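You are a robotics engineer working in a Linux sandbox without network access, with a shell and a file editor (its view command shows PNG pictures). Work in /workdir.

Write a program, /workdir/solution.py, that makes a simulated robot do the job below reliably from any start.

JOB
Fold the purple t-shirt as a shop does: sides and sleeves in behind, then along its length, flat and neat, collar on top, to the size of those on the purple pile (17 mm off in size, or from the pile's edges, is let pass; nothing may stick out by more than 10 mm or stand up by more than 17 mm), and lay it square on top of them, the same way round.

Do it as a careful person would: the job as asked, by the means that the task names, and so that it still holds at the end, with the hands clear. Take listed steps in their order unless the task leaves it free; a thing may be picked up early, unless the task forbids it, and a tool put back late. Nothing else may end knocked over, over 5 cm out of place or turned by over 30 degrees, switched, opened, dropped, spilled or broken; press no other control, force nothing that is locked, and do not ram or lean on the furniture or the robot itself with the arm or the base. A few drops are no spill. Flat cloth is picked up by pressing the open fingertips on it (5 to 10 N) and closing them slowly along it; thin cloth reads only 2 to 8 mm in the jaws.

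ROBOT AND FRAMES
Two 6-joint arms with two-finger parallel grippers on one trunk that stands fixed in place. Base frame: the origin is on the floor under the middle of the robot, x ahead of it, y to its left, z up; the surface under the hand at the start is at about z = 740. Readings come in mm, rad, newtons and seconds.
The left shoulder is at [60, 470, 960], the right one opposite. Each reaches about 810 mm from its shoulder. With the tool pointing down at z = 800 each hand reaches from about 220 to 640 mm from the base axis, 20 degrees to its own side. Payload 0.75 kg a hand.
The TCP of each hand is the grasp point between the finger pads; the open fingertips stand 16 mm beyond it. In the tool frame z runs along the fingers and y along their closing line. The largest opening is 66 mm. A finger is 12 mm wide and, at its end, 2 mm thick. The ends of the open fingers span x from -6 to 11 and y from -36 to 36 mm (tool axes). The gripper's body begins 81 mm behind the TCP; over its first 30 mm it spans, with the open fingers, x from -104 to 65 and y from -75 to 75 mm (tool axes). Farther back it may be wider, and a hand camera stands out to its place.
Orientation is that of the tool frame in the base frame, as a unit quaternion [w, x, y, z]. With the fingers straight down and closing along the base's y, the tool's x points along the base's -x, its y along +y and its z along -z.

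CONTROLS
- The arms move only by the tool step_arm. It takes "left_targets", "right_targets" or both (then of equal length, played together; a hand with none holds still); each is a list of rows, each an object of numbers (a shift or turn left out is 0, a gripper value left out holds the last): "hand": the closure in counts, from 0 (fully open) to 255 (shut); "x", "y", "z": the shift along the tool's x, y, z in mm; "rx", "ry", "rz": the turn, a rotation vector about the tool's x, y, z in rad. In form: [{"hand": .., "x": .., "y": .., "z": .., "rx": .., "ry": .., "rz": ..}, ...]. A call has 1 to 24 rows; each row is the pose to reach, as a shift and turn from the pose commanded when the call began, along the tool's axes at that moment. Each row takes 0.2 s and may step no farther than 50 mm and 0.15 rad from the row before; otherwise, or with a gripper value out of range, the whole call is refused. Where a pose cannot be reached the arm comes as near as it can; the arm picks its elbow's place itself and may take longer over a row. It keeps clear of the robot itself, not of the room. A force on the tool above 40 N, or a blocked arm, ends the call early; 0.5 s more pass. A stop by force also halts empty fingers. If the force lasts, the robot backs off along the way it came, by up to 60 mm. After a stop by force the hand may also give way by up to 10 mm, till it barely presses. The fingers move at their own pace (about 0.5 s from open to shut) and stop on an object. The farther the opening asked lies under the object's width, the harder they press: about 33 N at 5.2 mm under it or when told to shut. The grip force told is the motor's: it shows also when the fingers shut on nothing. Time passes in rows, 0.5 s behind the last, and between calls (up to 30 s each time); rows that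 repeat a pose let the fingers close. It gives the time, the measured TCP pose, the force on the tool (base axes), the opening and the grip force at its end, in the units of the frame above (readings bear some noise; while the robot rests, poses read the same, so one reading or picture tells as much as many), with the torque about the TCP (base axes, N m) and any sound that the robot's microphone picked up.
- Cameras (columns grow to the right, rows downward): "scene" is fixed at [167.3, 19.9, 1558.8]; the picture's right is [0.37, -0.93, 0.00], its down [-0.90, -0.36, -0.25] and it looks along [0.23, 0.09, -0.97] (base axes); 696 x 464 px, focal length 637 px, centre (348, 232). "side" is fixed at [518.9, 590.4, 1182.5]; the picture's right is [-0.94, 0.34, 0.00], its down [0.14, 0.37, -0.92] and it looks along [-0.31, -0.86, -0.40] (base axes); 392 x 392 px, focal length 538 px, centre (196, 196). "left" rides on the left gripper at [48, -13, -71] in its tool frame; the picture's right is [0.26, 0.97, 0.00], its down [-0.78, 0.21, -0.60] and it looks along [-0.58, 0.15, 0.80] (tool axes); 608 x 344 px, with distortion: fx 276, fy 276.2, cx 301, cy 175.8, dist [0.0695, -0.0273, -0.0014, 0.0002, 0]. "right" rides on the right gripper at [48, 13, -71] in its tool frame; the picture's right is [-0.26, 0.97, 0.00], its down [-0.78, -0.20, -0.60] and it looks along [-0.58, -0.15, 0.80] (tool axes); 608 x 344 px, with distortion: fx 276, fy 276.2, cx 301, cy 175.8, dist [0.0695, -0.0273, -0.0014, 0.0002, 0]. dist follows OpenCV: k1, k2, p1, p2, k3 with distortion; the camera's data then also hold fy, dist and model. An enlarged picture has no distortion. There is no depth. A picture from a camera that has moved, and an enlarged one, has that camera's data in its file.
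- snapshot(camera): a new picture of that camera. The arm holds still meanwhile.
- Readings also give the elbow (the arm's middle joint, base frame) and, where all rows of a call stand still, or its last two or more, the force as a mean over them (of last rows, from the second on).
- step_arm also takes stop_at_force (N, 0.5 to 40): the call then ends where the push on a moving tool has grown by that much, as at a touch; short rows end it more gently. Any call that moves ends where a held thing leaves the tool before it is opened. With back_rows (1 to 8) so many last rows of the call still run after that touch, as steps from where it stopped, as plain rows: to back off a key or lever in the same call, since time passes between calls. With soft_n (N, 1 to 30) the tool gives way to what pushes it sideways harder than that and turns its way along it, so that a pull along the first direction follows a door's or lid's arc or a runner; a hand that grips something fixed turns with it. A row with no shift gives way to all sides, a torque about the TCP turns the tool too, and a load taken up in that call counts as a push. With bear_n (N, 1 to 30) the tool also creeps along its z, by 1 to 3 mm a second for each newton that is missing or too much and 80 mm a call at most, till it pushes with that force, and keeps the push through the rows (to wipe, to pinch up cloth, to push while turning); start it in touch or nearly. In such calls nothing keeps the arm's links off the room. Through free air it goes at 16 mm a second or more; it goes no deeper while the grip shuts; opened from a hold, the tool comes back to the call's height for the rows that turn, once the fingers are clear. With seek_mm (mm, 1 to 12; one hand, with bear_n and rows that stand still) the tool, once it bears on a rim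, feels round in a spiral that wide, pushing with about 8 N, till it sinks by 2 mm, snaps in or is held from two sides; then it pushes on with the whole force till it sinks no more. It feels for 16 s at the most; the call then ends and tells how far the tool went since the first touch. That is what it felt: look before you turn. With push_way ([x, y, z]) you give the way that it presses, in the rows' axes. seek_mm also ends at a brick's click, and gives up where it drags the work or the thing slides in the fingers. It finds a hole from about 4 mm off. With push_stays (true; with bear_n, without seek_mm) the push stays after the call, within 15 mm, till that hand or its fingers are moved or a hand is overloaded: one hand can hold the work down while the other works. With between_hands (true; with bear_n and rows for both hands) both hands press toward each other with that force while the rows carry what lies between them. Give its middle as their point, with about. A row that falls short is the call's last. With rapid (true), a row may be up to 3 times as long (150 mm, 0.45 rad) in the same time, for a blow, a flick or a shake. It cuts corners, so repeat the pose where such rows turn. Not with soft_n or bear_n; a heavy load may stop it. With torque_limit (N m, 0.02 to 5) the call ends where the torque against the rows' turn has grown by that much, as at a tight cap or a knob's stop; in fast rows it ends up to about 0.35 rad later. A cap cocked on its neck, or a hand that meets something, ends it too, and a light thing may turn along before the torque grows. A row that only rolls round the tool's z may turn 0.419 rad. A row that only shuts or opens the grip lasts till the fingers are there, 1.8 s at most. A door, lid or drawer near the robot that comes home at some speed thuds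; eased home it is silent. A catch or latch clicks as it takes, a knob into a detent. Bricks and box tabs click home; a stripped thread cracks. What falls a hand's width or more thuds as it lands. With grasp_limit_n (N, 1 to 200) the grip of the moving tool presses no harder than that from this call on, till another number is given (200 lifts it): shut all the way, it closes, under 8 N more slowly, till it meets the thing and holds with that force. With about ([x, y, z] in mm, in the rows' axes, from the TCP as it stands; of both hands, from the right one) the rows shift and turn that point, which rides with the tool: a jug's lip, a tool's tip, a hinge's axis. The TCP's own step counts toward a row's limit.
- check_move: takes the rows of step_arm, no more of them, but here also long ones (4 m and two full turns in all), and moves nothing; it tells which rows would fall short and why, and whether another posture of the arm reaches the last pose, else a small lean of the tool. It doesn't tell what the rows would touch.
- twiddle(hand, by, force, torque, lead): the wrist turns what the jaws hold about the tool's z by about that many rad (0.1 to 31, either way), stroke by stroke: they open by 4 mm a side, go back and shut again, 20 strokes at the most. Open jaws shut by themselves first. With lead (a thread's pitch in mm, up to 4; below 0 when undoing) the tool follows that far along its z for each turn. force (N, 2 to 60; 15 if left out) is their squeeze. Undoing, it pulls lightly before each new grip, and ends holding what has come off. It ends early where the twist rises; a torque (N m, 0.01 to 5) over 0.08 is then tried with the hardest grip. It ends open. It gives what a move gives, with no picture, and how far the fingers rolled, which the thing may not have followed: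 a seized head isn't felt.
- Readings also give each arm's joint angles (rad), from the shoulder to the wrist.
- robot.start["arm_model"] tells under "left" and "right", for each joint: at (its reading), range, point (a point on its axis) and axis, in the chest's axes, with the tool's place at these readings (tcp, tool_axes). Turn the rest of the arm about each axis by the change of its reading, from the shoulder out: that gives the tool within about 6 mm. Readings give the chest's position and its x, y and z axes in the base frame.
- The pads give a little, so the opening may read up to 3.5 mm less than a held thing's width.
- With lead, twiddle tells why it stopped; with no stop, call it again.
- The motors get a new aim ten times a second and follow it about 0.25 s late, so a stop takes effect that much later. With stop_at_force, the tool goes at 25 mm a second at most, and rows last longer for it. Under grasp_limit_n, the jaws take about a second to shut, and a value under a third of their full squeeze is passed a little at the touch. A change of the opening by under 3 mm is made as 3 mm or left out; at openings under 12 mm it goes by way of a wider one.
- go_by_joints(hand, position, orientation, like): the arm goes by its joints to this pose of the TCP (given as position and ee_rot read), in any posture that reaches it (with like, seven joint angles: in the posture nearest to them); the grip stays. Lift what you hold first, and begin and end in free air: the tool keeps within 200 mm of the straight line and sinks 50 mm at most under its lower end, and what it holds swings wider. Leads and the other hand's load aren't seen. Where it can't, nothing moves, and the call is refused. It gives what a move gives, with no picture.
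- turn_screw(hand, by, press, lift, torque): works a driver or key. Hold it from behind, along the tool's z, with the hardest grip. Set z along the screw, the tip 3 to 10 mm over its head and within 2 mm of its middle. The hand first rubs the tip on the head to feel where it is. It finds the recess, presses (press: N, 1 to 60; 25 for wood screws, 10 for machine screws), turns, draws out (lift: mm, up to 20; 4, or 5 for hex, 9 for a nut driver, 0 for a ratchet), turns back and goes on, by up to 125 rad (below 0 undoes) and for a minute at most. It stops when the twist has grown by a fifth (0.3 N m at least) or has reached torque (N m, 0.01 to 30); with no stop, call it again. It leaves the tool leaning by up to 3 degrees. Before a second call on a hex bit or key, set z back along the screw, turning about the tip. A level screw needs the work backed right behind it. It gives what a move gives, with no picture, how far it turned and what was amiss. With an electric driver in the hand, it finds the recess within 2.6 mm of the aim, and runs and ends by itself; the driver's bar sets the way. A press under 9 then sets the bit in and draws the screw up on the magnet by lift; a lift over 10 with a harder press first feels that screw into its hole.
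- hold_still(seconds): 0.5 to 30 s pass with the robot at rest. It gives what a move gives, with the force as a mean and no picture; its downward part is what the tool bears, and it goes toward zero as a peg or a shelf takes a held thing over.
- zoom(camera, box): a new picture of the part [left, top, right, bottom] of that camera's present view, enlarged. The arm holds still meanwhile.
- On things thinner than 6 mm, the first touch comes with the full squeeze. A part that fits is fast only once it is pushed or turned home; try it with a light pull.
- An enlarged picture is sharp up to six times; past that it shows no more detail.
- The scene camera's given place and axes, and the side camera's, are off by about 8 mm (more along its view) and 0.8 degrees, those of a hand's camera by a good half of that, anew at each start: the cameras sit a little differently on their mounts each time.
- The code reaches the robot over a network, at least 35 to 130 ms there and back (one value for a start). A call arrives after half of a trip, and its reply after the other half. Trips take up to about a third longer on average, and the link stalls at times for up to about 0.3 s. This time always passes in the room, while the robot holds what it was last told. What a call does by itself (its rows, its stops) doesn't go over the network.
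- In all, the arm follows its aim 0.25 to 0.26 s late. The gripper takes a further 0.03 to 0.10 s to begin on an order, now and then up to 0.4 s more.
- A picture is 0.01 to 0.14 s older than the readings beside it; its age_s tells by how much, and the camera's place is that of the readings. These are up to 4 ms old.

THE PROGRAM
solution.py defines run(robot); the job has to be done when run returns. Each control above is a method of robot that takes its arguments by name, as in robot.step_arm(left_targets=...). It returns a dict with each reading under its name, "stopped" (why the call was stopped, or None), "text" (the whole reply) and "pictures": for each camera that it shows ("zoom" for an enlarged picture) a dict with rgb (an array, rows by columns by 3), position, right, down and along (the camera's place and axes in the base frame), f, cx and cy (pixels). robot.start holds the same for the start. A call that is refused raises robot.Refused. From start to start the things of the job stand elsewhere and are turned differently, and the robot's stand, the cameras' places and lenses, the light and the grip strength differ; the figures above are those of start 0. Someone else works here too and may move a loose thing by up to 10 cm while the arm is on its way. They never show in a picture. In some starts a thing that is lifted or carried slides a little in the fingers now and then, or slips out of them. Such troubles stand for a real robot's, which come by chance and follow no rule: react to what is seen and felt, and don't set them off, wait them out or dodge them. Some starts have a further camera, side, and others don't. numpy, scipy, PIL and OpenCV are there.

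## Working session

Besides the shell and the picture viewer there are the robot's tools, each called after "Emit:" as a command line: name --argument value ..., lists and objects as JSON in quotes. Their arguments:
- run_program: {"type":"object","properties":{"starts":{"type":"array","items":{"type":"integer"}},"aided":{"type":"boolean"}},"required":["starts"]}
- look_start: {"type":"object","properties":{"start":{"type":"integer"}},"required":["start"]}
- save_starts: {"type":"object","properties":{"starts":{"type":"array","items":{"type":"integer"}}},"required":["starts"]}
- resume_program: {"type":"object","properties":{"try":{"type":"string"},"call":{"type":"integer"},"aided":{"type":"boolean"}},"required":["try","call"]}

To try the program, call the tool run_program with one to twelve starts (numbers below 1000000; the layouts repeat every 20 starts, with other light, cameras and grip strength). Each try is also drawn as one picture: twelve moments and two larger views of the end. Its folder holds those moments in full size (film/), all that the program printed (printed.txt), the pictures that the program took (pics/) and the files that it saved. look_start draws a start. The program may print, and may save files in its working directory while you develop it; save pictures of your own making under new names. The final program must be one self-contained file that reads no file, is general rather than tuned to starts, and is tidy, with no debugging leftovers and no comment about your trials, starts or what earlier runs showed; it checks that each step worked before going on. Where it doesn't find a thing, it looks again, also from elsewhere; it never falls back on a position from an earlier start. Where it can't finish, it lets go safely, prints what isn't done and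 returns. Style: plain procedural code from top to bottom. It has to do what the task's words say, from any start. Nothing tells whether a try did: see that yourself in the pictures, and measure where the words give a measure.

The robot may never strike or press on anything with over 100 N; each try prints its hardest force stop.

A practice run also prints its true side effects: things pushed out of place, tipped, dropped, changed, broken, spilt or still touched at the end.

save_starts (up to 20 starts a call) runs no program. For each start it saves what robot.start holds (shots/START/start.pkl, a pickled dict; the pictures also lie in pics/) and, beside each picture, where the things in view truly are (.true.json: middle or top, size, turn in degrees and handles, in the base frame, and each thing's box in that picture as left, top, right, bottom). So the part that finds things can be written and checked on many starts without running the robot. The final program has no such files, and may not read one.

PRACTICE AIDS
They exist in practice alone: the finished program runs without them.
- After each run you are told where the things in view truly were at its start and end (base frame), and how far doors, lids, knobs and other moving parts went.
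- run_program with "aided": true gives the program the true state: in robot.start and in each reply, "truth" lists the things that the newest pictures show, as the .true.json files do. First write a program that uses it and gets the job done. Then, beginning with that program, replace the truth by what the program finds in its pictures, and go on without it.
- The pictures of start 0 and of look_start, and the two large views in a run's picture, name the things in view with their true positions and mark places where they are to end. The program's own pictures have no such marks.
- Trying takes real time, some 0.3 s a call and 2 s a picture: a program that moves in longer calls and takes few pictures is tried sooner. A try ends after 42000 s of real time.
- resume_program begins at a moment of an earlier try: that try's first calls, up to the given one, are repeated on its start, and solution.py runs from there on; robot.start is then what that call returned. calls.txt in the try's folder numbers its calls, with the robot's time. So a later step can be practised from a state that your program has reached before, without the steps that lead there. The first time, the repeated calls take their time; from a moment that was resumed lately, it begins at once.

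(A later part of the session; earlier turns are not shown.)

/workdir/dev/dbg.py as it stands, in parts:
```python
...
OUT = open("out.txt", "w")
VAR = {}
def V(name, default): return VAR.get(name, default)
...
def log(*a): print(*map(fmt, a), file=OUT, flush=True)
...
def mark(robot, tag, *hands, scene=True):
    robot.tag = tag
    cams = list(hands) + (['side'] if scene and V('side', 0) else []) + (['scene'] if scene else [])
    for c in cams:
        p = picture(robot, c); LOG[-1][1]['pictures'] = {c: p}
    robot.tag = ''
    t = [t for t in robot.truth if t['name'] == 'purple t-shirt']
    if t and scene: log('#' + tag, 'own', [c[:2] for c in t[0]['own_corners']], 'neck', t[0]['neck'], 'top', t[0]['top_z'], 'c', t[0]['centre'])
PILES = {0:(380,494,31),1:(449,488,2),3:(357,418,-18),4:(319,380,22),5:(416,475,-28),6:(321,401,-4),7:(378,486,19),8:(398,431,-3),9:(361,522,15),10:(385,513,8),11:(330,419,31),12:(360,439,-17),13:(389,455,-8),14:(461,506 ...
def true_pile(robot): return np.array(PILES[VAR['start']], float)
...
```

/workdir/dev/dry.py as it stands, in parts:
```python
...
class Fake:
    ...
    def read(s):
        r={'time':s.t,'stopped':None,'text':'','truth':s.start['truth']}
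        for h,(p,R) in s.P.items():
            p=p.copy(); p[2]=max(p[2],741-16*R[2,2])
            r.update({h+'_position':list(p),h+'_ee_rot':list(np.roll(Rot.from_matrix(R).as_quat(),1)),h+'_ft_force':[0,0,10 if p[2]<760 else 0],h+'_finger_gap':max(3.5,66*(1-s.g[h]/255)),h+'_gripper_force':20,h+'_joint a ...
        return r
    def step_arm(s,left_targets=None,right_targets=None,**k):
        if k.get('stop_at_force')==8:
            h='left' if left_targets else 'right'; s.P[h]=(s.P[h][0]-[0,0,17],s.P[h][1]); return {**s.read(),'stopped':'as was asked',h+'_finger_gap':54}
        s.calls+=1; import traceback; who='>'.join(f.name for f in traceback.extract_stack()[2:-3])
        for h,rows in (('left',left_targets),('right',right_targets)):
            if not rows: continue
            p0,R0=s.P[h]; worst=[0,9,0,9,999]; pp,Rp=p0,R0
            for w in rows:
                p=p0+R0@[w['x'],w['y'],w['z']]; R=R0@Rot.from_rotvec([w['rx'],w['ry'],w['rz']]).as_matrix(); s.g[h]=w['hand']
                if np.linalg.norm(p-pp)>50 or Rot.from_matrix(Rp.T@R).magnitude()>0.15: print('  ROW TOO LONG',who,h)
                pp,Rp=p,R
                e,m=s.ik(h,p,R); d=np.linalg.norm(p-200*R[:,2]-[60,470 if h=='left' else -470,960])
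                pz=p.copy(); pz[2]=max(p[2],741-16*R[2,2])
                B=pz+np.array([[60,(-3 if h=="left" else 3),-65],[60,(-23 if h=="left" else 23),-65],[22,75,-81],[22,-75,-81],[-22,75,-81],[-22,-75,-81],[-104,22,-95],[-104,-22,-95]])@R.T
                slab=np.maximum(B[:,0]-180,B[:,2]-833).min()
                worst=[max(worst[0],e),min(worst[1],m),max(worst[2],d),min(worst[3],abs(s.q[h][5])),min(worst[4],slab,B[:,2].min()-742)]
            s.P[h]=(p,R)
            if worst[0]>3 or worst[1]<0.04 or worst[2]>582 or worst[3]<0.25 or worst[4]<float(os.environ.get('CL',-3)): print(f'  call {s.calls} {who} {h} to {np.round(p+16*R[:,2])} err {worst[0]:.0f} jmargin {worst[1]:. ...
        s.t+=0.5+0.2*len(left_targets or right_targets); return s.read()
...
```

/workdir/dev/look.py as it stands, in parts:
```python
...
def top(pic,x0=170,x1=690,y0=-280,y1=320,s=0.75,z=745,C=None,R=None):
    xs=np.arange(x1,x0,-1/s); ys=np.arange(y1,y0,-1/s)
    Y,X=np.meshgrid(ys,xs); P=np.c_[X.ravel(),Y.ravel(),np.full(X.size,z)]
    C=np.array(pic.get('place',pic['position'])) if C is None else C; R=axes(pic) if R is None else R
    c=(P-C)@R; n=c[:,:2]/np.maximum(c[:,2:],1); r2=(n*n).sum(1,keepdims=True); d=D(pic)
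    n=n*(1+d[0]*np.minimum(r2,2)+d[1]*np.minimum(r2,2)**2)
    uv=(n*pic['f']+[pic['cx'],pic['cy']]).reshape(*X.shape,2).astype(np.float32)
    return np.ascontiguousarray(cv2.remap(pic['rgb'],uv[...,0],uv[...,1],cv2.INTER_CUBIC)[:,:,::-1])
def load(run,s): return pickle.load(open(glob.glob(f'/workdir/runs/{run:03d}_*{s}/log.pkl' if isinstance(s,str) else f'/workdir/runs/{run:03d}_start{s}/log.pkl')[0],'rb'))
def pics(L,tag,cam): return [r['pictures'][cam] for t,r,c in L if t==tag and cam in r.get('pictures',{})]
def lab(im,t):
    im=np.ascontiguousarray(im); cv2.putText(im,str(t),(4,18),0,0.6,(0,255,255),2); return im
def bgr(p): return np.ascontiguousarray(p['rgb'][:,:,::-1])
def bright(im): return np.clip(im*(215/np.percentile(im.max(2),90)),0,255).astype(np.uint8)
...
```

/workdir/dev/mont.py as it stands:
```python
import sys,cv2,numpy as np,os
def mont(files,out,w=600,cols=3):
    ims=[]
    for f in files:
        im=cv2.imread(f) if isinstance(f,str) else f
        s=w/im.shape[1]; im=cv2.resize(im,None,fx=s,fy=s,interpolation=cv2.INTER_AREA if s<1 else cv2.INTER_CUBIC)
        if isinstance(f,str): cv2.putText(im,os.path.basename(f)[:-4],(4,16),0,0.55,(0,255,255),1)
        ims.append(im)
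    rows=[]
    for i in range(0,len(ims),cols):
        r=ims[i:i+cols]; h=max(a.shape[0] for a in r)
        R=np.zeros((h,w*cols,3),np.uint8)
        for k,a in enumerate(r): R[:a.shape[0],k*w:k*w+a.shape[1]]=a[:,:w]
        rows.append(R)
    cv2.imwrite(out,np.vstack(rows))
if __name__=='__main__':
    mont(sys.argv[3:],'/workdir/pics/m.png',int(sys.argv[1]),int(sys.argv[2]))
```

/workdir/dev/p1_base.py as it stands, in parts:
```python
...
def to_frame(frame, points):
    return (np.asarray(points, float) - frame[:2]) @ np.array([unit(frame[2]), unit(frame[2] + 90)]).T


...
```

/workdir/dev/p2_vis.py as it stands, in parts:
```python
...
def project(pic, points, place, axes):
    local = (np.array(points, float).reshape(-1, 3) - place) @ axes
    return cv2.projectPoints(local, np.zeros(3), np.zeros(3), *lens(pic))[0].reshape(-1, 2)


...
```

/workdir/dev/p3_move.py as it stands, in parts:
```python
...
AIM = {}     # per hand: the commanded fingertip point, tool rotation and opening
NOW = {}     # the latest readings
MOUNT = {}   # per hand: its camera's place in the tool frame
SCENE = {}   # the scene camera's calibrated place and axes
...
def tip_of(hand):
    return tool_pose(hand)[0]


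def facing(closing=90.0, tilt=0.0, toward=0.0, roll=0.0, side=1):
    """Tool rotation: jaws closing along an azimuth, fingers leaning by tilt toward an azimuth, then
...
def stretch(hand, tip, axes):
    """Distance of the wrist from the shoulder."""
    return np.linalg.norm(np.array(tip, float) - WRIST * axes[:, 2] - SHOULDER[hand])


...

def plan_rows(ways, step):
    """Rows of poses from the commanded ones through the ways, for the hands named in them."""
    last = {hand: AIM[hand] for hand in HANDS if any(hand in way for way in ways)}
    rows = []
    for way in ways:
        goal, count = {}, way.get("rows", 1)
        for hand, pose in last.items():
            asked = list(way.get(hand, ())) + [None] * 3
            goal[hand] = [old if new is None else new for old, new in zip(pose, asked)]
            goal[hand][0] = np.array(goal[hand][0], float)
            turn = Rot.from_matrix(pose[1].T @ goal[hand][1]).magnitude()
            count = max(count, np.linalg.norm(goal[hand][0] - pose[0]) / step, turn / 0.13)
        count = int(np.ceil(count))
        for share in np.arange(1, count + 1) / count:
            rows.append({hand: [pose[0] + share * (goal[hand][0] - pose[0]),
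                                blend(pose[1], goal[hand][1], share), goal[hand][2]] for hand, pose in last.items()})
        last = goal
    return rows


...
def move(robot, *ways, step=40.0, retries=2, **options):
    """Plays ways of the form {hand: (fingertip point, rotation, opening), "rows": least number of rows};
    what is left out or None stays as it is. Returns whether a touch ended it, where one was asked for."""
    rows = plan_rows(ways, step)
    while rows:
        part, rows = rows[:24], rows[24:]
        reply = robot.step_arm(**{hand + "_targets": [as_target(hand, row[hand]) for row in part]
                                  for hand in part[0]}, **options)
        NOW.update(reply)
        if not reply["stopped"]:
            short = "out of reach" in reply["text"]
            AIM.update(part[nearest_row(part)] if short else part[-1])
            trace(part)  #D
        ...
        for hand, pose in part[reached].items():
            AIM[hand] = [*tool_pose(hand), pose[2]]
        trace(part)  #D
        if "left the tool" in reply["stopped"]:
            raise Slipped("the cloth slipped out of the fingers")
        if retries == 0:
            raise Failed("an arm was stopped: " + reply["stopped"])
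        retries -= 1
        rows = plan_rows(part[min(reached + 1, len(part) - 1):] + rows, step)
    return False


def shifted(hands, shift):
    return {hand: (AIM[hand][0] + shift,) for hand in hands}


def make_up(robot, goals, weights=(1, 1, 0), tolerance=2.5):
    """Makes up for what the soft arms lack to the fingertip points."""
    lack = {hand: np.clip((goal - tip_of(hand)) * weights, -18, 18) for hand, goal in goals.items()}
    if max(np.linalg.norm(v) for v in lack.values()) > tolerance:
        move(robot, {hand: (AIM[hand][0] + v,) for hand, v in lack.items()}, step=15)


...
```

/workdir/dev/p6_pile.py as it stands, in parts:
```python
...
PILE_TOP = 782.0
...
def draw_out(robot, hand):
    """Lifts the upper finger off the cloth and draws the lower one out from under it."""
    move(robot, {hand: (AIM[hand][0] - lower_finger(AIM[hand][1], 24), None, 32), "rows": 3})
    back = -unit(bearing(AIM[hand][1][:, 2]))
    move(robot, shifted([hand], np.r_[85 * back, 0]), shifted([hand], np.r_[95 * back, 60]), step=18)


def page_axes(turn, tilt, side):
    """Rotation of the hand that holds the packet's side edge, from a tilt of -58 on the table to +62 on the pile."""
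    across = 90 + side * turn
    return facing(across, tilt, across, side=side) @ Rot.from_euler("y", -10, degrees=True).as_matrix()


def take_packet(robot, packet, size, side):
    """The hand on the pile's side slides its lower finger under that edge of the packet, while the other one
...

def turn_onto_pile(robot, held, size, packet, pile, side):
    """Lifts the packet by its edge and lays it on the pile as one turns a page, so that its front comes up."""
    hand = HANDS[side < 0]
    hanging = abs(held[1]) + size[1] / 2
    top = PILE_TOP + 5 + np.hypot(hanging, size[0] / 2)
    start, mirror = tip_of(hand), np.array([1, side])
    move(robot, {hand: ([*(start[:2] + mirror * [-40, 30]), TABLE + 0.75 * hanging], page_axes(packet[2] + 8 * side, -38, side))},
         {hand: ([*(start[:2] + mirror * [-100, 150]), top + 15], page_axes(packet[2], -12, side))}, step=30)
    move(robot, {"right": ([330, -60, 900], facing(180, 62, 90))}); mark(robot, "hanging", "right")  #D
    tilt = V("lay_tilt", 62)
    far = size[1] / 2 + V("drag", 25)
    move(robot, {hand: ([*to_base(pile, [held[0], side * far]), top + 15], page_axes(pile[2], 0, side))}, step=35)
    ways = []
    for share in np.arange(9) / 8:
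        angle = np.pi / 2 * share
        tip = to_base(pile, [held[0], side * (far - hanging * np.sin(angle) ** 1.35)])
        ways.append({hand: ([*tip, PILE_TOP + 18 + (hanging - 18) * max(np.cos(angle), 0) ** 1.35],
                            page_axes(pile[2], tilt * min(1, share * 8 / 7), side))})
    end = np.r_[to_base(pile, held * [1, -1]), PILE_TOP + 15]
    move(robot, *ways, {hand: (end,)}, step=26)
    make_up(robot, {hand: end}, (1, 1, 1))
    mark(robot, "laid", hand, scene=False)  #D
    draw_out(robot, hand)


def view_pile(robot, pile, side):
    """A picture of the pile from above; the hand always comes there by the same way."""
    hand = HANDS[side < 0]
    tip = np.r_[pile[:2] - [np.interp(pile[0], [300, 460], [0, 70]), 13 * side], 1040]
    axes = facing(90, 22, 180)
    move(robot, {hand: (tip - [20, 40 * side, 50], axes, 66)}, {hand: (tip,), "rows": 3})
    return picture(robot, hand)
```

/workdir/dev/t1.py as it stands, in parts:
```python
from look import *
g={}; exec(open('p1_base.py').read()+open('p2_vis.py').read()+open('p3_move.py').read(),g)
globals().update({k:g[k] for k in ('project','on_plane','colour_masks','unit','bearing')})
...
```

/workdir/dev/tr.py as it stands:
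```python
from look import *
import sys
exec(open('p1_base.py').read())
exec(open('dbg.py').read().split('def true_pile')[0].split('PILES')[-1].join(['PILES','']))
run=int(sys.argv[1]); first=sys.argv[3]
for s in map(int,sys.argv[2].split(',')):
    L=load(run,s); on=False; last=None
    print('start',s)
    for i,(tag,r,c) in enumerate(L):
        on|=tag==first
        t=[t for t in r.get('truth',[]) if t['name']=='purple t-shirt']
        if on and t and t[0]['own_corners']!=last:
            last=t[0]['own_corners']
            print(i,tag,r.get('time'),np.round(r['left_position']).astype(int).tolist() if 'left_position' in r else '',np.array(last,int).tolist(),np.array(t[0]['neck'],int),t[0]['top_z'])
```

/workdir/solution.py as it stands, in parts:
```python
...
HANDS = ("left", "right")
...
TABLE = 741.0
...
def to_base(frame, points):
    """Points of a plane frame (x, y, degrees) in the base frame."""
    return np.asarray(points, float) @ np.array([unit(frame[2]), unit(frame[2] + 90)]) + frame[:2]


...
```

View /workdir/pics/m.png

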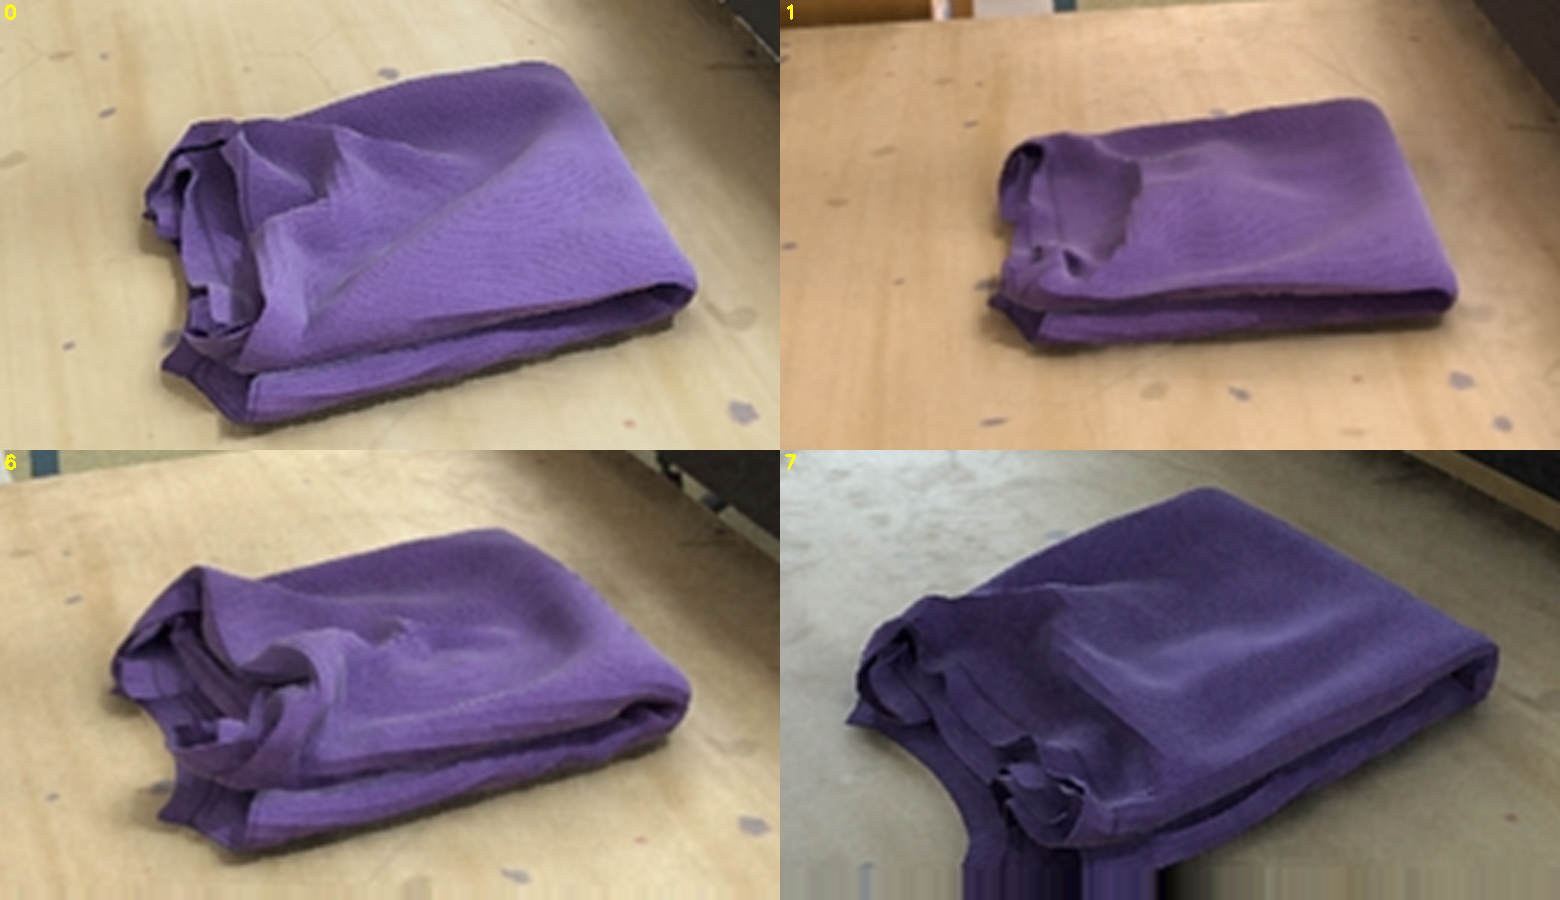

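```bash
cd /workdir/dev
grep -E '^(packet|mount|held|error|scoop|strip|drawn)' ../runs/019_start7/out.txt
cat > st.py <<'EOF'
# state literal for a resume: st.py RUN START CALL
from look import *
import sys,re
run,s,call=sys.argv[1],sys.argv[2],int(sys.argv[3])
L=load(int(run),int(s)); p=[r['pictures']['scene'] for t,r,c in L if 'scene' in r.get('pictures',{}) and 'place' in r['pictures']['scene']][-1]
txt=open(f'../runs/{int(run):03d}_start{s}/out.txt').read()
print('def restore(robot):')
print(f"    VAR['start'] = {s}; VAR['side'] = {int(s)%20 in (0,1,6,7,16)}; VAR.update(VARIANTS.get('r', {{}}))")
print(f"    SCENE.update(place=np.array({p['place'].tolist()}), axes=np.array({p['axes'].tolist()}))")
for h in ('left','right'):
    print(f"    MOUNT['{h}'] = np.array({re.search('mount '+h+r' (\[.*?\])',txt)[1]})")
    a=L[call][2][h]; print(f"    AIM['{h}'] = [np.array({a[0].tolist()}), np.array({a[1].tolist()}), {a[2]}]")
print("    NOW.update(robot.start)")
m=re.search(r'^packet (\[.*?\]) (\S+) (\S+) (\S+) (\[.*?\])',txt,re.M)
if m: print(f"    return np.r_[to_base(np.array({m[1]}), [{m[2]} + {m[4]} / 2, 0]), {m[1]}[2]], np.array([{m[4]}, np.mean({m[5]})])")
EOF
cat > mkr.sh <<'EOF'
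#!/bin/bash
# mkr.sh RUN START CALL runfile
cd /workdir/dev
python3 st.py $1 $2 $3 > /tmp/state.py
cat p[1-6]_*.py /tmp/state.py insp.py $4 keys.py var.py dbg.py > ../solution.py; python3 -m py_compile ../solution.py; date
EOF
chmod +x mkr.sh
cat > insp.py <<'EOF'

def inspect(robot, pile):
    """Debug: stereo pair from above and low views from both sides."""
    def at(local, z, axes, tag):
        try:
            move(robot, {"left": ([*to_base(pile, local), z], axes, 66)}, step=48)
            mark(robot, tag, "left", scene=False)
        except Failed as e: log("inspect", tag, str(e))
    def level(look, tilt):   # camera looks toward the azimuth
        return facing(look + 90 + 15, tilt, look)
    move(robot, {"left": ([*AIM["left"][0][:2], max(AIM["left"][0][2], 900)],)})
    at([0, -215], 850, level(pile[2] + 90, 22), "right_side")
    view_pile(robot, pile, 1); mark(robot, "after", "left")
    move(robot, shifted(["left"], [0, 45, -60])); mark(robot, "stereo", "left", scene=False)
    move(robot, shifted(["left"], [0, -70, 0])); mark(robot, "stereo", "left", scene=False)
    at([0, 120], 960, facing(pile[2] + 60), "x")
    at([0, 215], 850, level(pile[2] - 90, 22), "left_side")
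EOF
python3 - <<'EOF'
import re
s=open('p6_pile.py').read()
a=s.index('def turn_onto_pile'); b=s.index('def view_pile')
open('old_turn.py','w').write(s[a:b])
new='''def turn_onto_pile(robot, held, size, packet, pile, side):
    """Draws the packet across the pile by its edge and turns it back like a page, so that its front comes up.
    It stays aslant and passes the upright quickly, so that the flaps in it do not drop."""
    hand = HANDS[side < 0]
    hanging = abs(held[1]) + size[1] / 2
    slope = np.radians(V("slope", 52))
    pivot = size[1] / 2 + V("drag", 15)

    def way(across, z, tilt):
        tip = np.r_[to_base(pile, [held[0], side * across]), z]
        while stretch(hand, tip, page_axes(pile[2], tilt, side)) > 571 and abs(tilt) > 2:
            tilt -= np.sign(tilt)
        return {hand: (tip, page_axes(pile[2], tilt, side))}

    start, high = tip_of(hand), PILE_TOP + 5 + hanging * np.sin(slope)
    first = V("first_tilt", -50)
    ways = [{hand: ([*(start[:2] + [0, 45 * side]), TABLE + hanging * np.sin(slope)], page_axes(packet[2], first, side))},
            way(-size[1] / 2, high - 15, first), way(0, high, first), way(pivot + hanging * np.cos(slope), high, first)]
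    move(robot, *ways, step=V("haul", 35))
    mark(robot, "hauled")  #D
    tilt, count = V("lay_tilt", 62), V("swing_rows", 6)
    ways = []
    for share in np.arange(1, count + 1) / count:
        angle = slope + share * (np.radians(V("swing_end", 140)) - slope)
        radius = hanging + V("radius", 0) - 10 * share
        ways.append(way(pivot + radius * np.cos(angle) - share * V("drag", 15), PILE_TOP + 10 + radius * np.sin(angle), first + share * (tilt - 10 - first)))
    end = np.r_[to_base(pile, held * [1, -1]), PILE_TOP + 15]
    move(robot, *ways, {hand: (end + [0, 0, 20], page_axes(pile[2], tilt, side)), "rows": 2}, {hand: (end,), "rows": 2}, step=120, rapid=True)
    make_up(robot, {hand: end}, (1, 1, 1))
    mark(robot, "laid", hand, scene=False)  #D
    draw_out(robot, hand)


'''
open('p6_pile.py','w').write(s[:a]+new+s[b:])
s=open('p3_move.py').read()
s=s.replace("def plan_rows(ways, step):","def plan_rows(ways, step, turn_step):").replace("turn / 0.13)","turn / turn_step)")
s=s.replace("    rows = plan_rows(ways, step)\n","    turn_step = 0.42 if options.get(\"rapid\") else 0.13\n    rows = plan_rows(ways, step, turn_step)\n").replace("+ rows, step)","+ rows, step, turn_step)")
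open('p3_move.py','w').write(s)
EOF
cat > r1.py <<'EOF'
def run(robot):
    packet, made = restore(robot)
    pile = true_pile(robot)
    held = take_packet(robot, packet, made, 1)
    turn_onto_pile(robot, held, made, packet, pile, 1)
    inspect(robot, pile)
EOF
cat > var.py <<'EOF'
VARIANTS = {'r': dict(depth=48, sway=20, stroke=5, grip_x=114)}
EOF
./mkr.sh 19 7 91 r1.py; cat /tmp/state.py | cut -c1-200; cat keys.py | cut -c1-200
```

```text
mount left [45.6, -11.5, -66.5] 0.5
mount right [47.9, 11.9, -73.1] 0.8
strip [234.2, 8.0, 1.6] [181.4, 181.5, 181.5] 1.1 439.7
held [26.8, 45.1] [25.1, -45.9] [2.0, 7.4] [-3.1, -8.9]
drawn [234.3, 3.2, 0.1] 263.1
packet [234.4, -3.4, 1.8] 50.7 1.4 213.8 [186.0, 184.5]
error [4.5, 6.2] [375.0, 122.2, 745.9]
scoop [-6.9, 10.4] 745.9
held [9.8, 32.1] [213.8, 185.3] 7.5
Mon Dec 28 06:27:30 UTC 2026
def restore(robot):
    VAR['start'] = 7; VAR['side'] = True; VAR.update(VARIANTS.get('r', {}))
    SCENE.update(place=np.array([110.10989320235824, 22.128163349655416, 1548.191915005489]), axes=np.array([[-0.022660536343700577, -0.9324065676917953, 0.3607000036288066], [-0.9997406987805729, 0.0
    MOUNT['left'] = np.array([45.6, -11.5, -66.5])
    AIM['left'] = [np.array([280.0, 310.0, 950.0]), np.array([[-0.9999999999999999, -4.1483107041175387e-16, -2.0597869332552478e-16], [-3.553611690502608e-16, 1.0, -1.5729462180839233e-16], [1.752872
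    MOUNT['right'] = np.array([47.9, 11.9, -73.1])
    AIM['right'] = [np.array([280.0, -310.0, 950.0]), np.array([[-0.9999999999999999, 2.976196887084857e-16, -8.163765814447014e-17], [2.7662702771297875e-16, 1.0, -1.4784607986422581e-16], [2.2622312
    NOW.update(robot.start)
    return np.r_[to_base(np.array([234.4, -3.4, 1.8]), [50.7 + 213.8 / 2, 0]), [234.4, -3.4, 1.8][2]], np.array([213.8, np.mean([186.0, 184.5])])
KEYS={(316.1, 156.6, 1028.2): 0, (475.1, 289.2, 966.3): 1, (268.6, 107.2, 1067.9): 2, (318.3, 153.7, 1055.6): 3, (319.5, 150.6, 1058.3): 4, (383.4, 164.9, 987.9): 5, (360.5, 209.5, 1055.3): 6, (321.5,
def which(robot):
    p=np.array(robot.start['left_position'])
    return min(KEYS.items(),key=lambda kv:np.linalg.norm(np.array(kv[0])-p))[1]
```

```bash
cd /workdir/dev; cat > dry3.py <<'EOF'
import sys,os,numpy as np
from dry import Fake
os.makedirs('/tmp/dry',exist_ok=True); os.chdir('/tmp/dry')
for n in map(int,sys.argv[1:]):
    g={}; exec(compile(open('/workdir/solution.py').read(),'sol','exec'),g); g['DRY']=True
    f=Fake(0); g['fingertip_in']=lambda p,e,*a:e[:2]
    def restore(robot):
        g['VAR'].update(start=n,side=False,**g['VARIANTS'].get('r',{})); g['NOW'].update(robot.start)
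        for h in g['HANDS']: g['AIM'][h]=[*g['tool_pose'](h),66]
        g['withdraw'](robot)
        return np.array([385.,0,0]),np.array([225.,185])
    g['restore']=restore
    print('start',n); g['run'](f); print(' time',round(f.t),'calls',f.calls)
EOF
sed -i 's/if np.linalg.norm(p-pp)>50 or Rot.from_matrix(Rp.T@R).magnitude()>0.15:/if np.linalg.norm(p-pp)>(150 if k.get("rapid") else 50) or Rot.from_matrix(Rp.T@R).magnitude()>(0.45 if k.get("rapid") else 0.15):/' dry.py
CL=3 python3 dry3.py 7 0 1 3 4 5 6 14 17 18
```

```text
start 7
 time 43 calls 18
start 0
 time 43 calls 18
start 1
 time 43 calls 18
start 3
 time 42 calls 18
start 4
  call 13 run>inspect>at left to [400. 181. 850.] err 0 jmargin 0.03 wrist 552 q6 1.57 clear 134
 time 42 calls 18
start 5
 time 42 calls 18
start 6
 time 42 calls 18
start 14
 time 43 calls 18
start 17
 time 43 calls 18
start 18
 time 43 calls 18
```

Emit:
resume_program --try "019_start7" --call 91 --aided true

```text
start 7: the program ran to its end; ended at 132 s after 37 calls; force stops 0; side effects: none; picture: runs/021_start7/film.png
truly, at the start (base frame, mm): purple t-shirt middle [431.0, 20.0, 742.0], its own corners (two of the hem, then the upper outer ends) [[200.0, -147.0, 742.0], [200.0, 186.0, 742.0], [546.0, 272.0, 743.0], [546.0, -232.0, 743.0]], the middle of its top edge [634.0, 20.0, 742.0], 100% lying open; confetti tube middle [570.0, -474.0, 845.0], turned -95.0 degrees; folded purple t-shirt middle [378.0, 486.0, 771.0], turned -71.0 degrees
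truly, at the end (base frame, mm): purple t-shirt middle [378.0, 484.0, 793.0], its own corners (two of the hem, then the upper outer ends) [[428.0, 629.0, 742.0], [483.0, 484.0, 791.0], [389.0, 542.0, 786.0], [418.0, 451.0, 797.0]], the middle of its top edge [470.0, 532.0, 786.0], 29% lying open; folded purple t-shirt middle [378.0, 486.0, 771.0], turned -71.0 degrees; folded purple t-shirt middle [391.0, 485.0, 750.0], turned -73.0 degrees; confetti tube middle [570.0, -474.0, 845.0], turned -95.0 degrees; confetti tube middle [575.0, -557.0, 845.0], turned -88.0 degrees
```

```bash
cd /workdir/dev; cat > vr.py <<'EOF'
# vr.py RUN START tag@cam,... : raw pictures
from look import *
import sys
L=load(int(sys.argv[1]),int(sys.argv[2])); ims=[]
for t in sys.argv[3].split(','):
    tag,cam=(t.split('@')+['left'])[:2]
    for p in pics(L,tag,cam)[:1]:
        im=bright(bgr(p))
        if cam=='side': im=cv2.resize(im[60:282],(608,344))
        if cam=='scene': im=cv2.resize(im[:394],(608,344))
        ims.append(lab(im,t))
mont(ims,'../pics/m.png',520,3)
EOF
python3 tr.py 21 7 under; grep -E '^(error|scoop|held|inspect)|SHORT|STOP' ../runs/021_start7/out.txt; python3 vr.py 21 7 scooped@side,hauled@scene,laid,after,right_side,left_side
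```

```text
start 7
7 under None  [[494, -42, 746], [487, 35, 746], [412, -51, 749], [409, 46, 749]] [493  -3 742] 785.0
9 move 102.2 [399, 60, 780] [[493, -40, 746], [479, 40, 746], [411, -50, 749], [403, 39, 764]] [488   1 742] 800.0
10 move 104.9 [403, 64, 779] [[488, -50, 746], [481, 37, 746], [408, -51, 753], [408, 44, 764]] [487  -2 742] 800.0
13 move 109.8 [316, 672, 893] [[436, 640, 766], [359, 702, 822], [349, 621, 796], [328, 663, 875]] [379 689 793] 918.0
14 hauled None  [[436, 637, 742], [356, 703, 821], [344, 633, 791], [328, 663, 875]] [368 688 790] 918.0
15 hauled None  [[430, 643, 742], [356, 704, 822], [341, 642, 790], [328, 663, 875]] [365 691 793] 918.0
16 move 112.4 [397, 436, 804] [[428, 629, 742], [481, 482, 791], [388, 541, 786], [413, 453, 797]] [468 530 786] 847.0
17 move 113.2 [400, 436, 804] [[428, 629, 742], [483, 484, 790], [389, 542, 786], [417, 453, 797]] [469 532 785] 847.0
19 move 114.3 [398, 442, 808] [[428, 629, 742], [483, 485, 790], [389, 542, 786], [416, 453, 800]] [469 532 785] 836.0
20 move 116.7 [412, 352, 865] [[428, 629, 742], [483, 484, 791], [389, 542, 786], [418, 451, 797]] [470 532 786] 827.0
error [4.0, 6.1] [377.1, 121.6, 745.9]
scoop [-4.0, 5.1] 747.8
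held [7.1, 38.9] [213.8, 185.2] 8.1
```

View /workdir/pics/m.png

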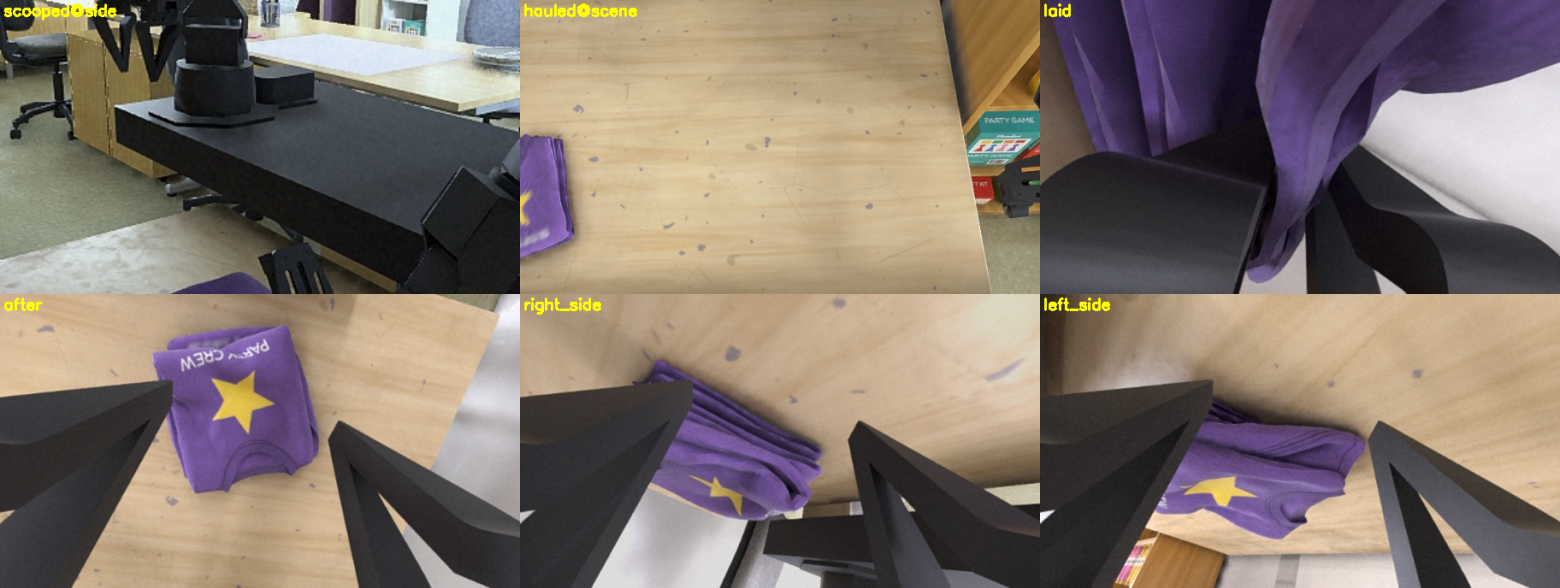

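```bash
cd /workdir/dev; cat > t2.py <<'EOF'
from look import *
exec(open('p1_base.py').read())
ims=[]
for s in (0,1,5,6,7,9):
    L=load(19,s)
    i=[k for k,(t,r,c) in enumerate(L) if t=='hanging'][0]
    r=L[i-1][1]; tip=np.array(r['left_position'])-[0,0,16]
    p=L[i][1]['pictures']['right']
    xs=np.arange(-170,170,0.75); zs=np.arange(90,-230,-0.75)
    X,Z=np.meshgrid(xs,zs); P=np.c_[tip[0]+X.ravel(),np.full(X.size,tip[1]),tip[2]+Z.ravel()]
    uv=project(p,P,p['place'],p['axes']).reshape(*X.shape,2).astype(np.float32)
    im=bright(np.ascontiguousarray(cv2.remap(p['rgb'],uv[...,0],uv[...,1],cv2.INTER_CUBIC)[:,:,::-1]))
    for z in range(-200,90,50): cv2.line(im,(0,int((90-z)/.75)),(15,int((90-z)/.75)),(0,0,255),2)
    ims.append(lab(im,s))
mont(ims,'../pics/m.png',450,3)
EOF
python3 t2.py
```

```text
(no output)
```

View /workdir/pics/m.png

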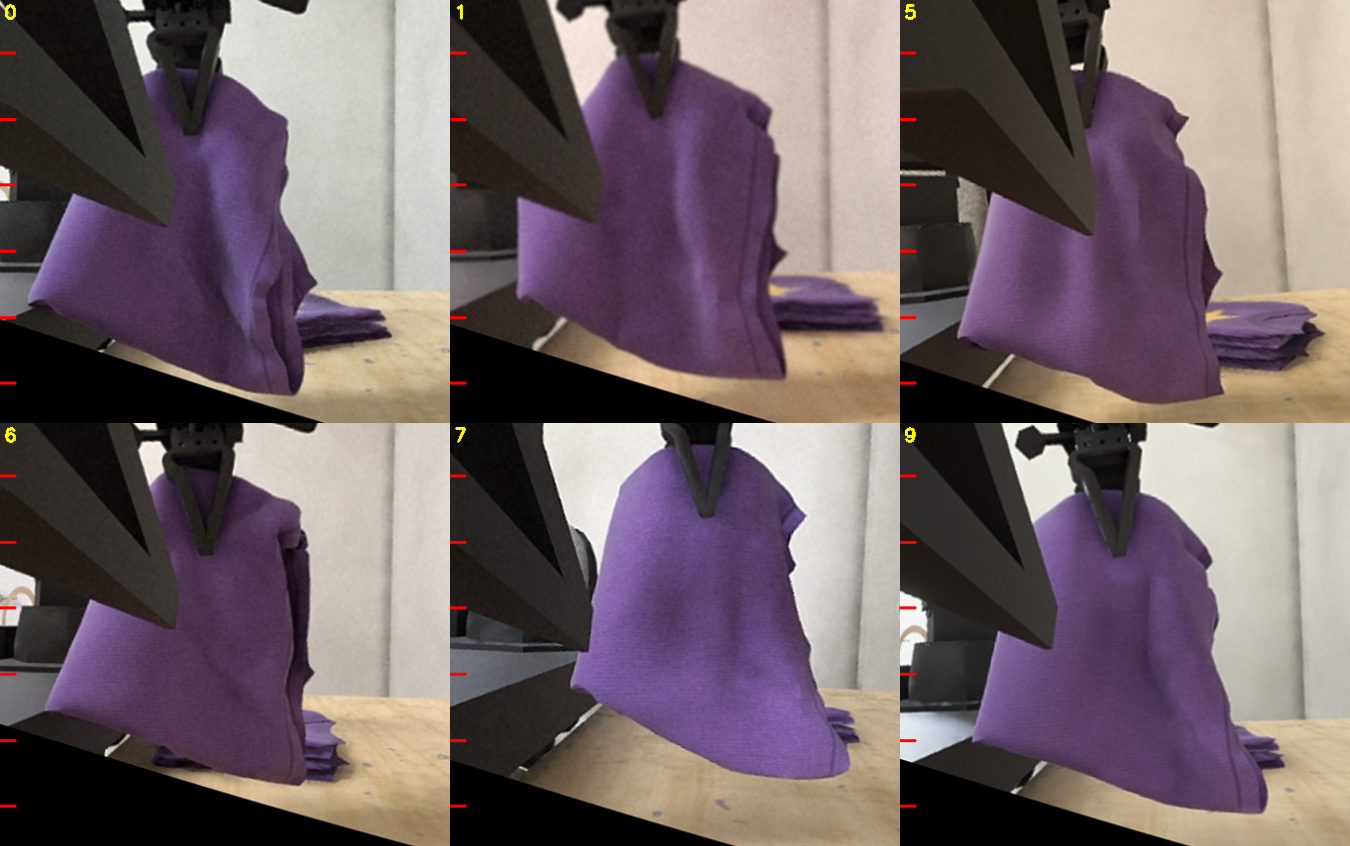

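```bash
cd /workdir/dev; python3 - <<'EOF'
s=open('p6_pile.py').read()
a=s.index('def turn_onto_pile'); b=s.index('def view_pile')
new='''def turn_onto_pile(robot, held, size, packet, pile, side):
    """Draws the packet across the pile by its edge and turns it back like a page, so that its front comes up.
    It trails flat behind the hand and passes the upright quickly, so that the flaps in it do not drop."""
    hand = HANDS[side < 0]
    hanging, half = abs(held[1]) + size[1] / 2, size[1] / 2

    def way(across, height, tilt):
        tip = np.r_[to_base(pile, [held[0], side * across]), PILE_TOP + height]
        while stretch(hand, tip, page_axes(pile[2], tilt, side)) > 571 and abs(tilt) > 2:
            tilt -= np.sign(tilt)
        return {hand: (tip, page_axes(pile[2], tilt, side))}

    low, over = V("low", 80), V("over", 25)
    ways = [{hand: ([*(tip_of(hand)[:2] + [0, 40 * side]), TABLE + low], page_axes(packet[2], -50, side))},
            way(-half - 40, low - 35, -50), way(-half + 20, low - 15, -50), way(half - 65, low, -42), way(half - 10, low + 10, -28),
            way(half + over, hanging + V("top", 4), -6), way(half + over - 35, hanging + V("top", 4), 18),
            way(half + over - 0.72 * hanging, 0.72 * hanging, 40), way(half - hanging + 14, 45, 58), way(half - hanging, 17, 62)]
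    move(robot, *ways, step=V("haul", 80), rapid=True)
    end = np.r_[to_base(pile, held * [1, -1]), PILE_TOP + 15]
    make_up(robot, {hand: end}, (1, 1, 1))
    mark(robot, "laid", hand, scene=False)  #D
    draw_out(robot, hand)


'''
open('p6_pile.py','w').write(s[:a]+new+s[b:])
EOF
cat > insp.py <<'EOF'

def inspect(robot, pile):
    """Debug: views from above and from both sides."""
    def at(local, z, axes, tag):
        try:
            move(robot, {"left": ([*to_base(pile, local), z], axes, 66)}, step=100, rapid=True)
            mark(robot, tag, "left", scene=False)
        except Failed as e: log("inspect", tag, str(e))
    def level(look, tilt):   # camera looks toward the azimuth
        return facing(look + 90 + 15, tilt, look)
    move(robot, {"left": ([*AIM["left"][0][:2], max(AIM["left"][0][2], 900)],)})
    if V("views", 1): at([0, -235], 900, level(pile[2] + 90, 0), "right_side")
    view_pile(robot, pile, 1); mark(robot, "after", "left")
    if V("views", 1):
        move(robot, shifted(["left"], [0, 70, -30])); mark(robot, "stereo", "left", scene=False)
        at([0, 120], 960, facing(pile[2] + 60), "x")
        at([0, 235], 900, level(pile[2] - 90, 0), "left_side")
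EOF
./mkr.sh 19 7 91 r1.py; CL=3 python3 dry3.py 7 0 5 6 17 18; grep -n 'scoop' ../runs/021_start7/out.txt; head -14 ../runs/021_start7/calls.txt; tail -30 ../runs/021_start7/calls.txt | head -14
```

```text
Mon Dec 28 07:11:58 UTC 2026
start 7
 time 34 calls 16
start 0
 time 34 calls 16
start 5
 time 33 calls 16
start 6
 time 33 calls 16
start 17
 time 34 calls 16
start 18
 time 34 calls 16
8:scoop [-4.0, 5.1] 747.8
13:#scooped own [[488.0, -50.0], [481.0, 37.0], [408.0, -51.0], [408.0, 44.0]] neck [487.0, -2.0, 742.0] top 800.0 c [383.0, 4.0, 756.0]
1 2.0 s step_arm
2 2.0 s snapshot
3 2.0 s snapshot
4 2.1 s snapshot
5 2.3 s snapshot
6 4.3 s step_arm
7 4.3 s snapshot
8 4.4 s snapshot
9 5.3 s step_arm
10 5.4 s snapshot
11 5.4 s snapshot
12 5.6 s snapshot
13 5.8 s snapshot
14 8.0 s step_arm
99 100.4 s snapshot
100 100.4 s snapshot
101 102.2 s step_arm
102 104.9 s step_arm
103 105.0 s snapshot
104 105.0 s snapshot
105 109.8 s step_arm
106 109.8 s snapshot
107 109.9 s snapshot
108 112.4 s step_arm
109 113.2 s step_arm
110 113.2 s snapshot
111 114.3 s step_arm
112 116.7 s step_arm
```

Emit:
resume_program --try "019_start7" --call 91 --aided true

```text
start 7: the program ran to its end; ended at 123 s after 32 calls; force stops 0; side effects: none; picture: runs/022_start7/film.png
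truly, at the start (base frame, mm): purple t-shirt middle [431.0, 20.0, 742.0], its own corners (two of the hem, then the upper outer ends) [[200.0, -147.0, 742.0], [200.0, 186.0, 742.0], [546.0, 272.0, 743.0], [546.0, -232.0, 743.0]], the middle of its top edge [634.0, 20.0, 742.0], 100% lying open; confetti tube middle [570.0, -474.0, 845.0], turned -95.0 degrees; folded purple t-shirt middle [378.0, 486.0, 771.0], turned -71.0 degrees
truly, at the end (base frame, mm): purple t-shirt middle [377.0, 474.0, 799.0], its own corners (two of the hem, then the upper outer ends) [[445.0, 580.0, 797.0], [470.0, 472.0, 783.0], [381.0, 536.0, 808.0], [416.0, 449.0, 806.0]], the middle of its top edge [464.0, 535.0, 792.0], 24% lying open; folded purple t-shirt middle [378.0, 486.0, 771.0], turned -71.0 degrees; folded purple t-shirt middle [391.0, 485.0, 750.0], turned -73.0 degrees; confetti tube middle [570.0, -474.0, 845.0], turned -95.0 degrees
```

```bash
cd /workdir/dev; cat > vi.py <<'EOF'
# vi.py RUN START : end views
from look import *
import sys,re
exec(open('p1_base.py').read())
exec(open('dbg.py').read().split('def true_pile')[0].split('PILES')[-1].join(['PILES','']))
ims=[]
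for a in sys.argv[1:]:
    run,s=map(int,a.split(':')); L=load(run,s); c=np.array(PILES[s%20],float)
    t=[t for t in L[-1][1]['truth']+[t for x in L[::-1] for t in x[1].get('truth',[])] if t['name']=='purple t-shirt'][0]
    print(a,'own',np.round(to_frame(c,np.array(t['own_corners'])[:,:2])).astype(int).tolist(),[int(p[2]) for p in t['own_corners']],'neck',np.round(to_frame(c,t['neck'][:2])),t['neck'][2],'top',t['top_z'],'corners',np.round(to_frame(c,np.array(t['corners'])[:,:2])).astype(int).tolist())
    P=pics(L,'after','left')
    im=bright(top(P[-1],c[0]-190,c[0]+190,c[1]-190,c[1]+190,1.2,797))
    M=cv2.getRotationMatrix2D((228,228),-c[2],1); ims.append(lab(cv2.warpAffine(im,M,(456,456))[33:423,33:423],a))
    for tag,az in (('right_side',90),('left_side',-90)):
        P=pics(L,tag,'left')
        if not P: continue
        p=P[0]; at=np.r_[c[:2],790]; z=at-p['place']; z/=np.linalg.norm(z); x=np.cross(z,[0,0,1]); x/=np.linalg.norm(x); y=np.cross(z,x)
        u,v=np.meshgrid(np.arange(-292,293),np.arange(-195,195)); W=at+(u.reshape(-1,1)*x+v.reshape(-1,1)*y)*0.62
        uv=project(p,W,p['place'],p['axes']).reshape(*u.shape,2).astype(np.float32)
        ims.append(lab(bright(np.ascontiguousarray(cv2.remap(p['rgb'],uv[...,0],uv[...,1],cv2.INTER_CUBIC)[:,:,::-1])),tag))
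n=len(ims)//len(sys.argv[1:])
if n==1: mont(ims,'../pics/m.png',390,4)
else: cv2.imwrite('../pics/m.png',np.vstack([np.hstack(ims[i:i+n]) for i in range(0,len(ims),n)]))
EOF
python3 tr.py 22 7 scooped; grep -E '^(error|scoop|held|inspect)|SHORT|STOP|turn_onto' ../runs/022_start7/out.txt; python3 vi.py 22:7
```

```text
start 7
11 scooped None  [[488, -49, 746], [482, 37, 746], [408, -51, 753], [408, 43, 764]] [488  -3 742] 800.0
13 move 108.5 [396, 435, 804] [[446, 578, 798], [469, 472, 783], [382, 536, 808], [413, 452, 797]] [462 532 791] 837.0
14 move 109.2 [401, 436, 805] [[446, 579, 797], [469, 472, 783], [382, 535, 807], [416, 453, 798]] [463 533 791] 838.0
16 move 110.4 [400, 442, 811] [[445, 580, 796], [469, 472, 783], [381, 537, 807], [415, 451, 807]] [464 536 792] 833.0
17 move 112.7 [413, 353, 869] [[445, 580, 797], [470, 472, 783], [381, 536, 808], [416, 449, 806]] [464 535 792] 824.0
error [3.8, 6.1] [377.1, 121.6, 745.9]
scoop [-3.4, 6.0] 748.3
held [8.0, 38.7] [213.8, 185.2] 8.1
  t=108.5 _run_code>turn_onto_pile | l [394.4, 449.2, 796.4] e=[-3.7, -2.8, -2.6] F=[-8, 5, 5] g=7.5
  t=109.2 turn_onto_pile>make_up | l [398.8, 450.0, 797.0] e=[-3.1, -4.8, -2.6] F=[-8, 3, 4] g=7.5
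  t=110.4 turn_onto_pile>draw_out | l [398.0, 456.5, 803.7] e=[-1.9, -4.0, -7.3] F=[9, -5, -9] g=31.7
  t=112.7 turn_onto_pile>draw_out | l [411.3, 366.9, 861.4] e=[-1.4, 0.5, -9.7] F=[0, 1, -7] g=31.7
22:7 own [[94, 67], [82, -43], [19, 46], [24, -47]] [797, 783, 808, 806] neck [97. 18.] 792.0 top 824.0 corners [[109, 71], [-109, 63], [-90, -100], [100, -72]]
```

View /workdir/pics/m.png

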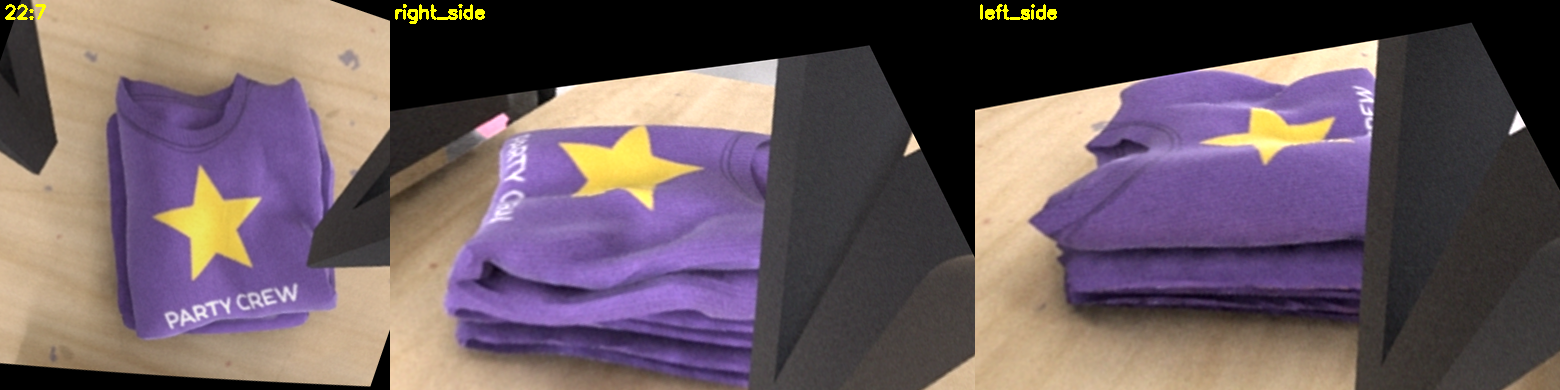

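```bash
cd /workdir/dev; python3 - <<'EOF'
s=open('p6_pile.py').read()
a=s.index('    low, over = V("low", 80)'); b=s.index('    move(robot, *ways, step=V("haul", 80), rapid=True)')
new='''    low, over, top = V("low", 78), V("over", 75), hanging - (PILE_TOP - TABLE) + V("top", 0)
    ways = [{hand: ([*(tip_of(hand)[:2] + [0, 40 * side]), TABLE + low], page_axes(packet[2], -50, side))},
            way(-half - 40, low - 33, -50), way(-half + 20, low - 15, -50), way(half - 60, low, -45), way(half + 15, low, -30),
            way(half + over, (low + top) / 2, -8), way(half + over, top, 14), way(half + 5, top, 34),
            way(half - 65, low, 50), way(half - hanging + 14, 45, 60), way(half - hanging, 17, 62)]
'''
open('p6_pile.py','w').write(s[:a]+new+s[b:])
EOF
./mkr.sh 19 7 91 r1.py; CL=3 python3 dry3.py 7 5 18
```

```text
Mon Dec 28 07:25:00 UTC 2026
start 7
 time 34 calls 16
start 5
 time 33 calls 16
start 18
 time 34 calls 16
```

Emit:
resume_program --try "019_start7" --call 91 --aided true

```text
start 7: the program ran to its end; ended at 124 s after 32 calls; force stops 0; side effects: none; picture: runs/023_start7/film.png
truly, at the start (base frame, mm): purple t-shirt middle [431.0, 20.0, 742.0], its own corners (two of the hem, then the upper outer ends) [[200.0, -147.0, 742.0], [200.0, 186.0, 742.0], [546.0, 272.0, 743.0], [546.0, -232.0, 743.0]], the middle of its top edge [634.0, 20.0, 742.0], 100% lying open; confetti tube middle [570.0, -474.0, 845.0], turned -95.0 degrees; folded purple t-shirt middle [378.0, 486.0, 771.0], turned -71.0 degrees
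truly, at the end (base frame, mm): purple t-shirt middle [378.0, 484.0, 795.0], its own corners (two of the hem, then the upper outer ends) [[447.0, 610.0, 788.0], [488.0, 480.0, 796.0], [394.0, 543.0, 787.0], [418.0, 450.0, 798.0]], the middle of its top edge [470.0, 531.0, 789.0], 27% lying open; folded purple t-shirt middle [378.0, 486.0, 771.0], turned -71.0 degrees; folded purple t-shirt middle [391.0, 485.0, 750.0], turned -73.0 degrees; confetti tube middle [570.0, -474.0, 845.0], turned -95.0 degrees
```

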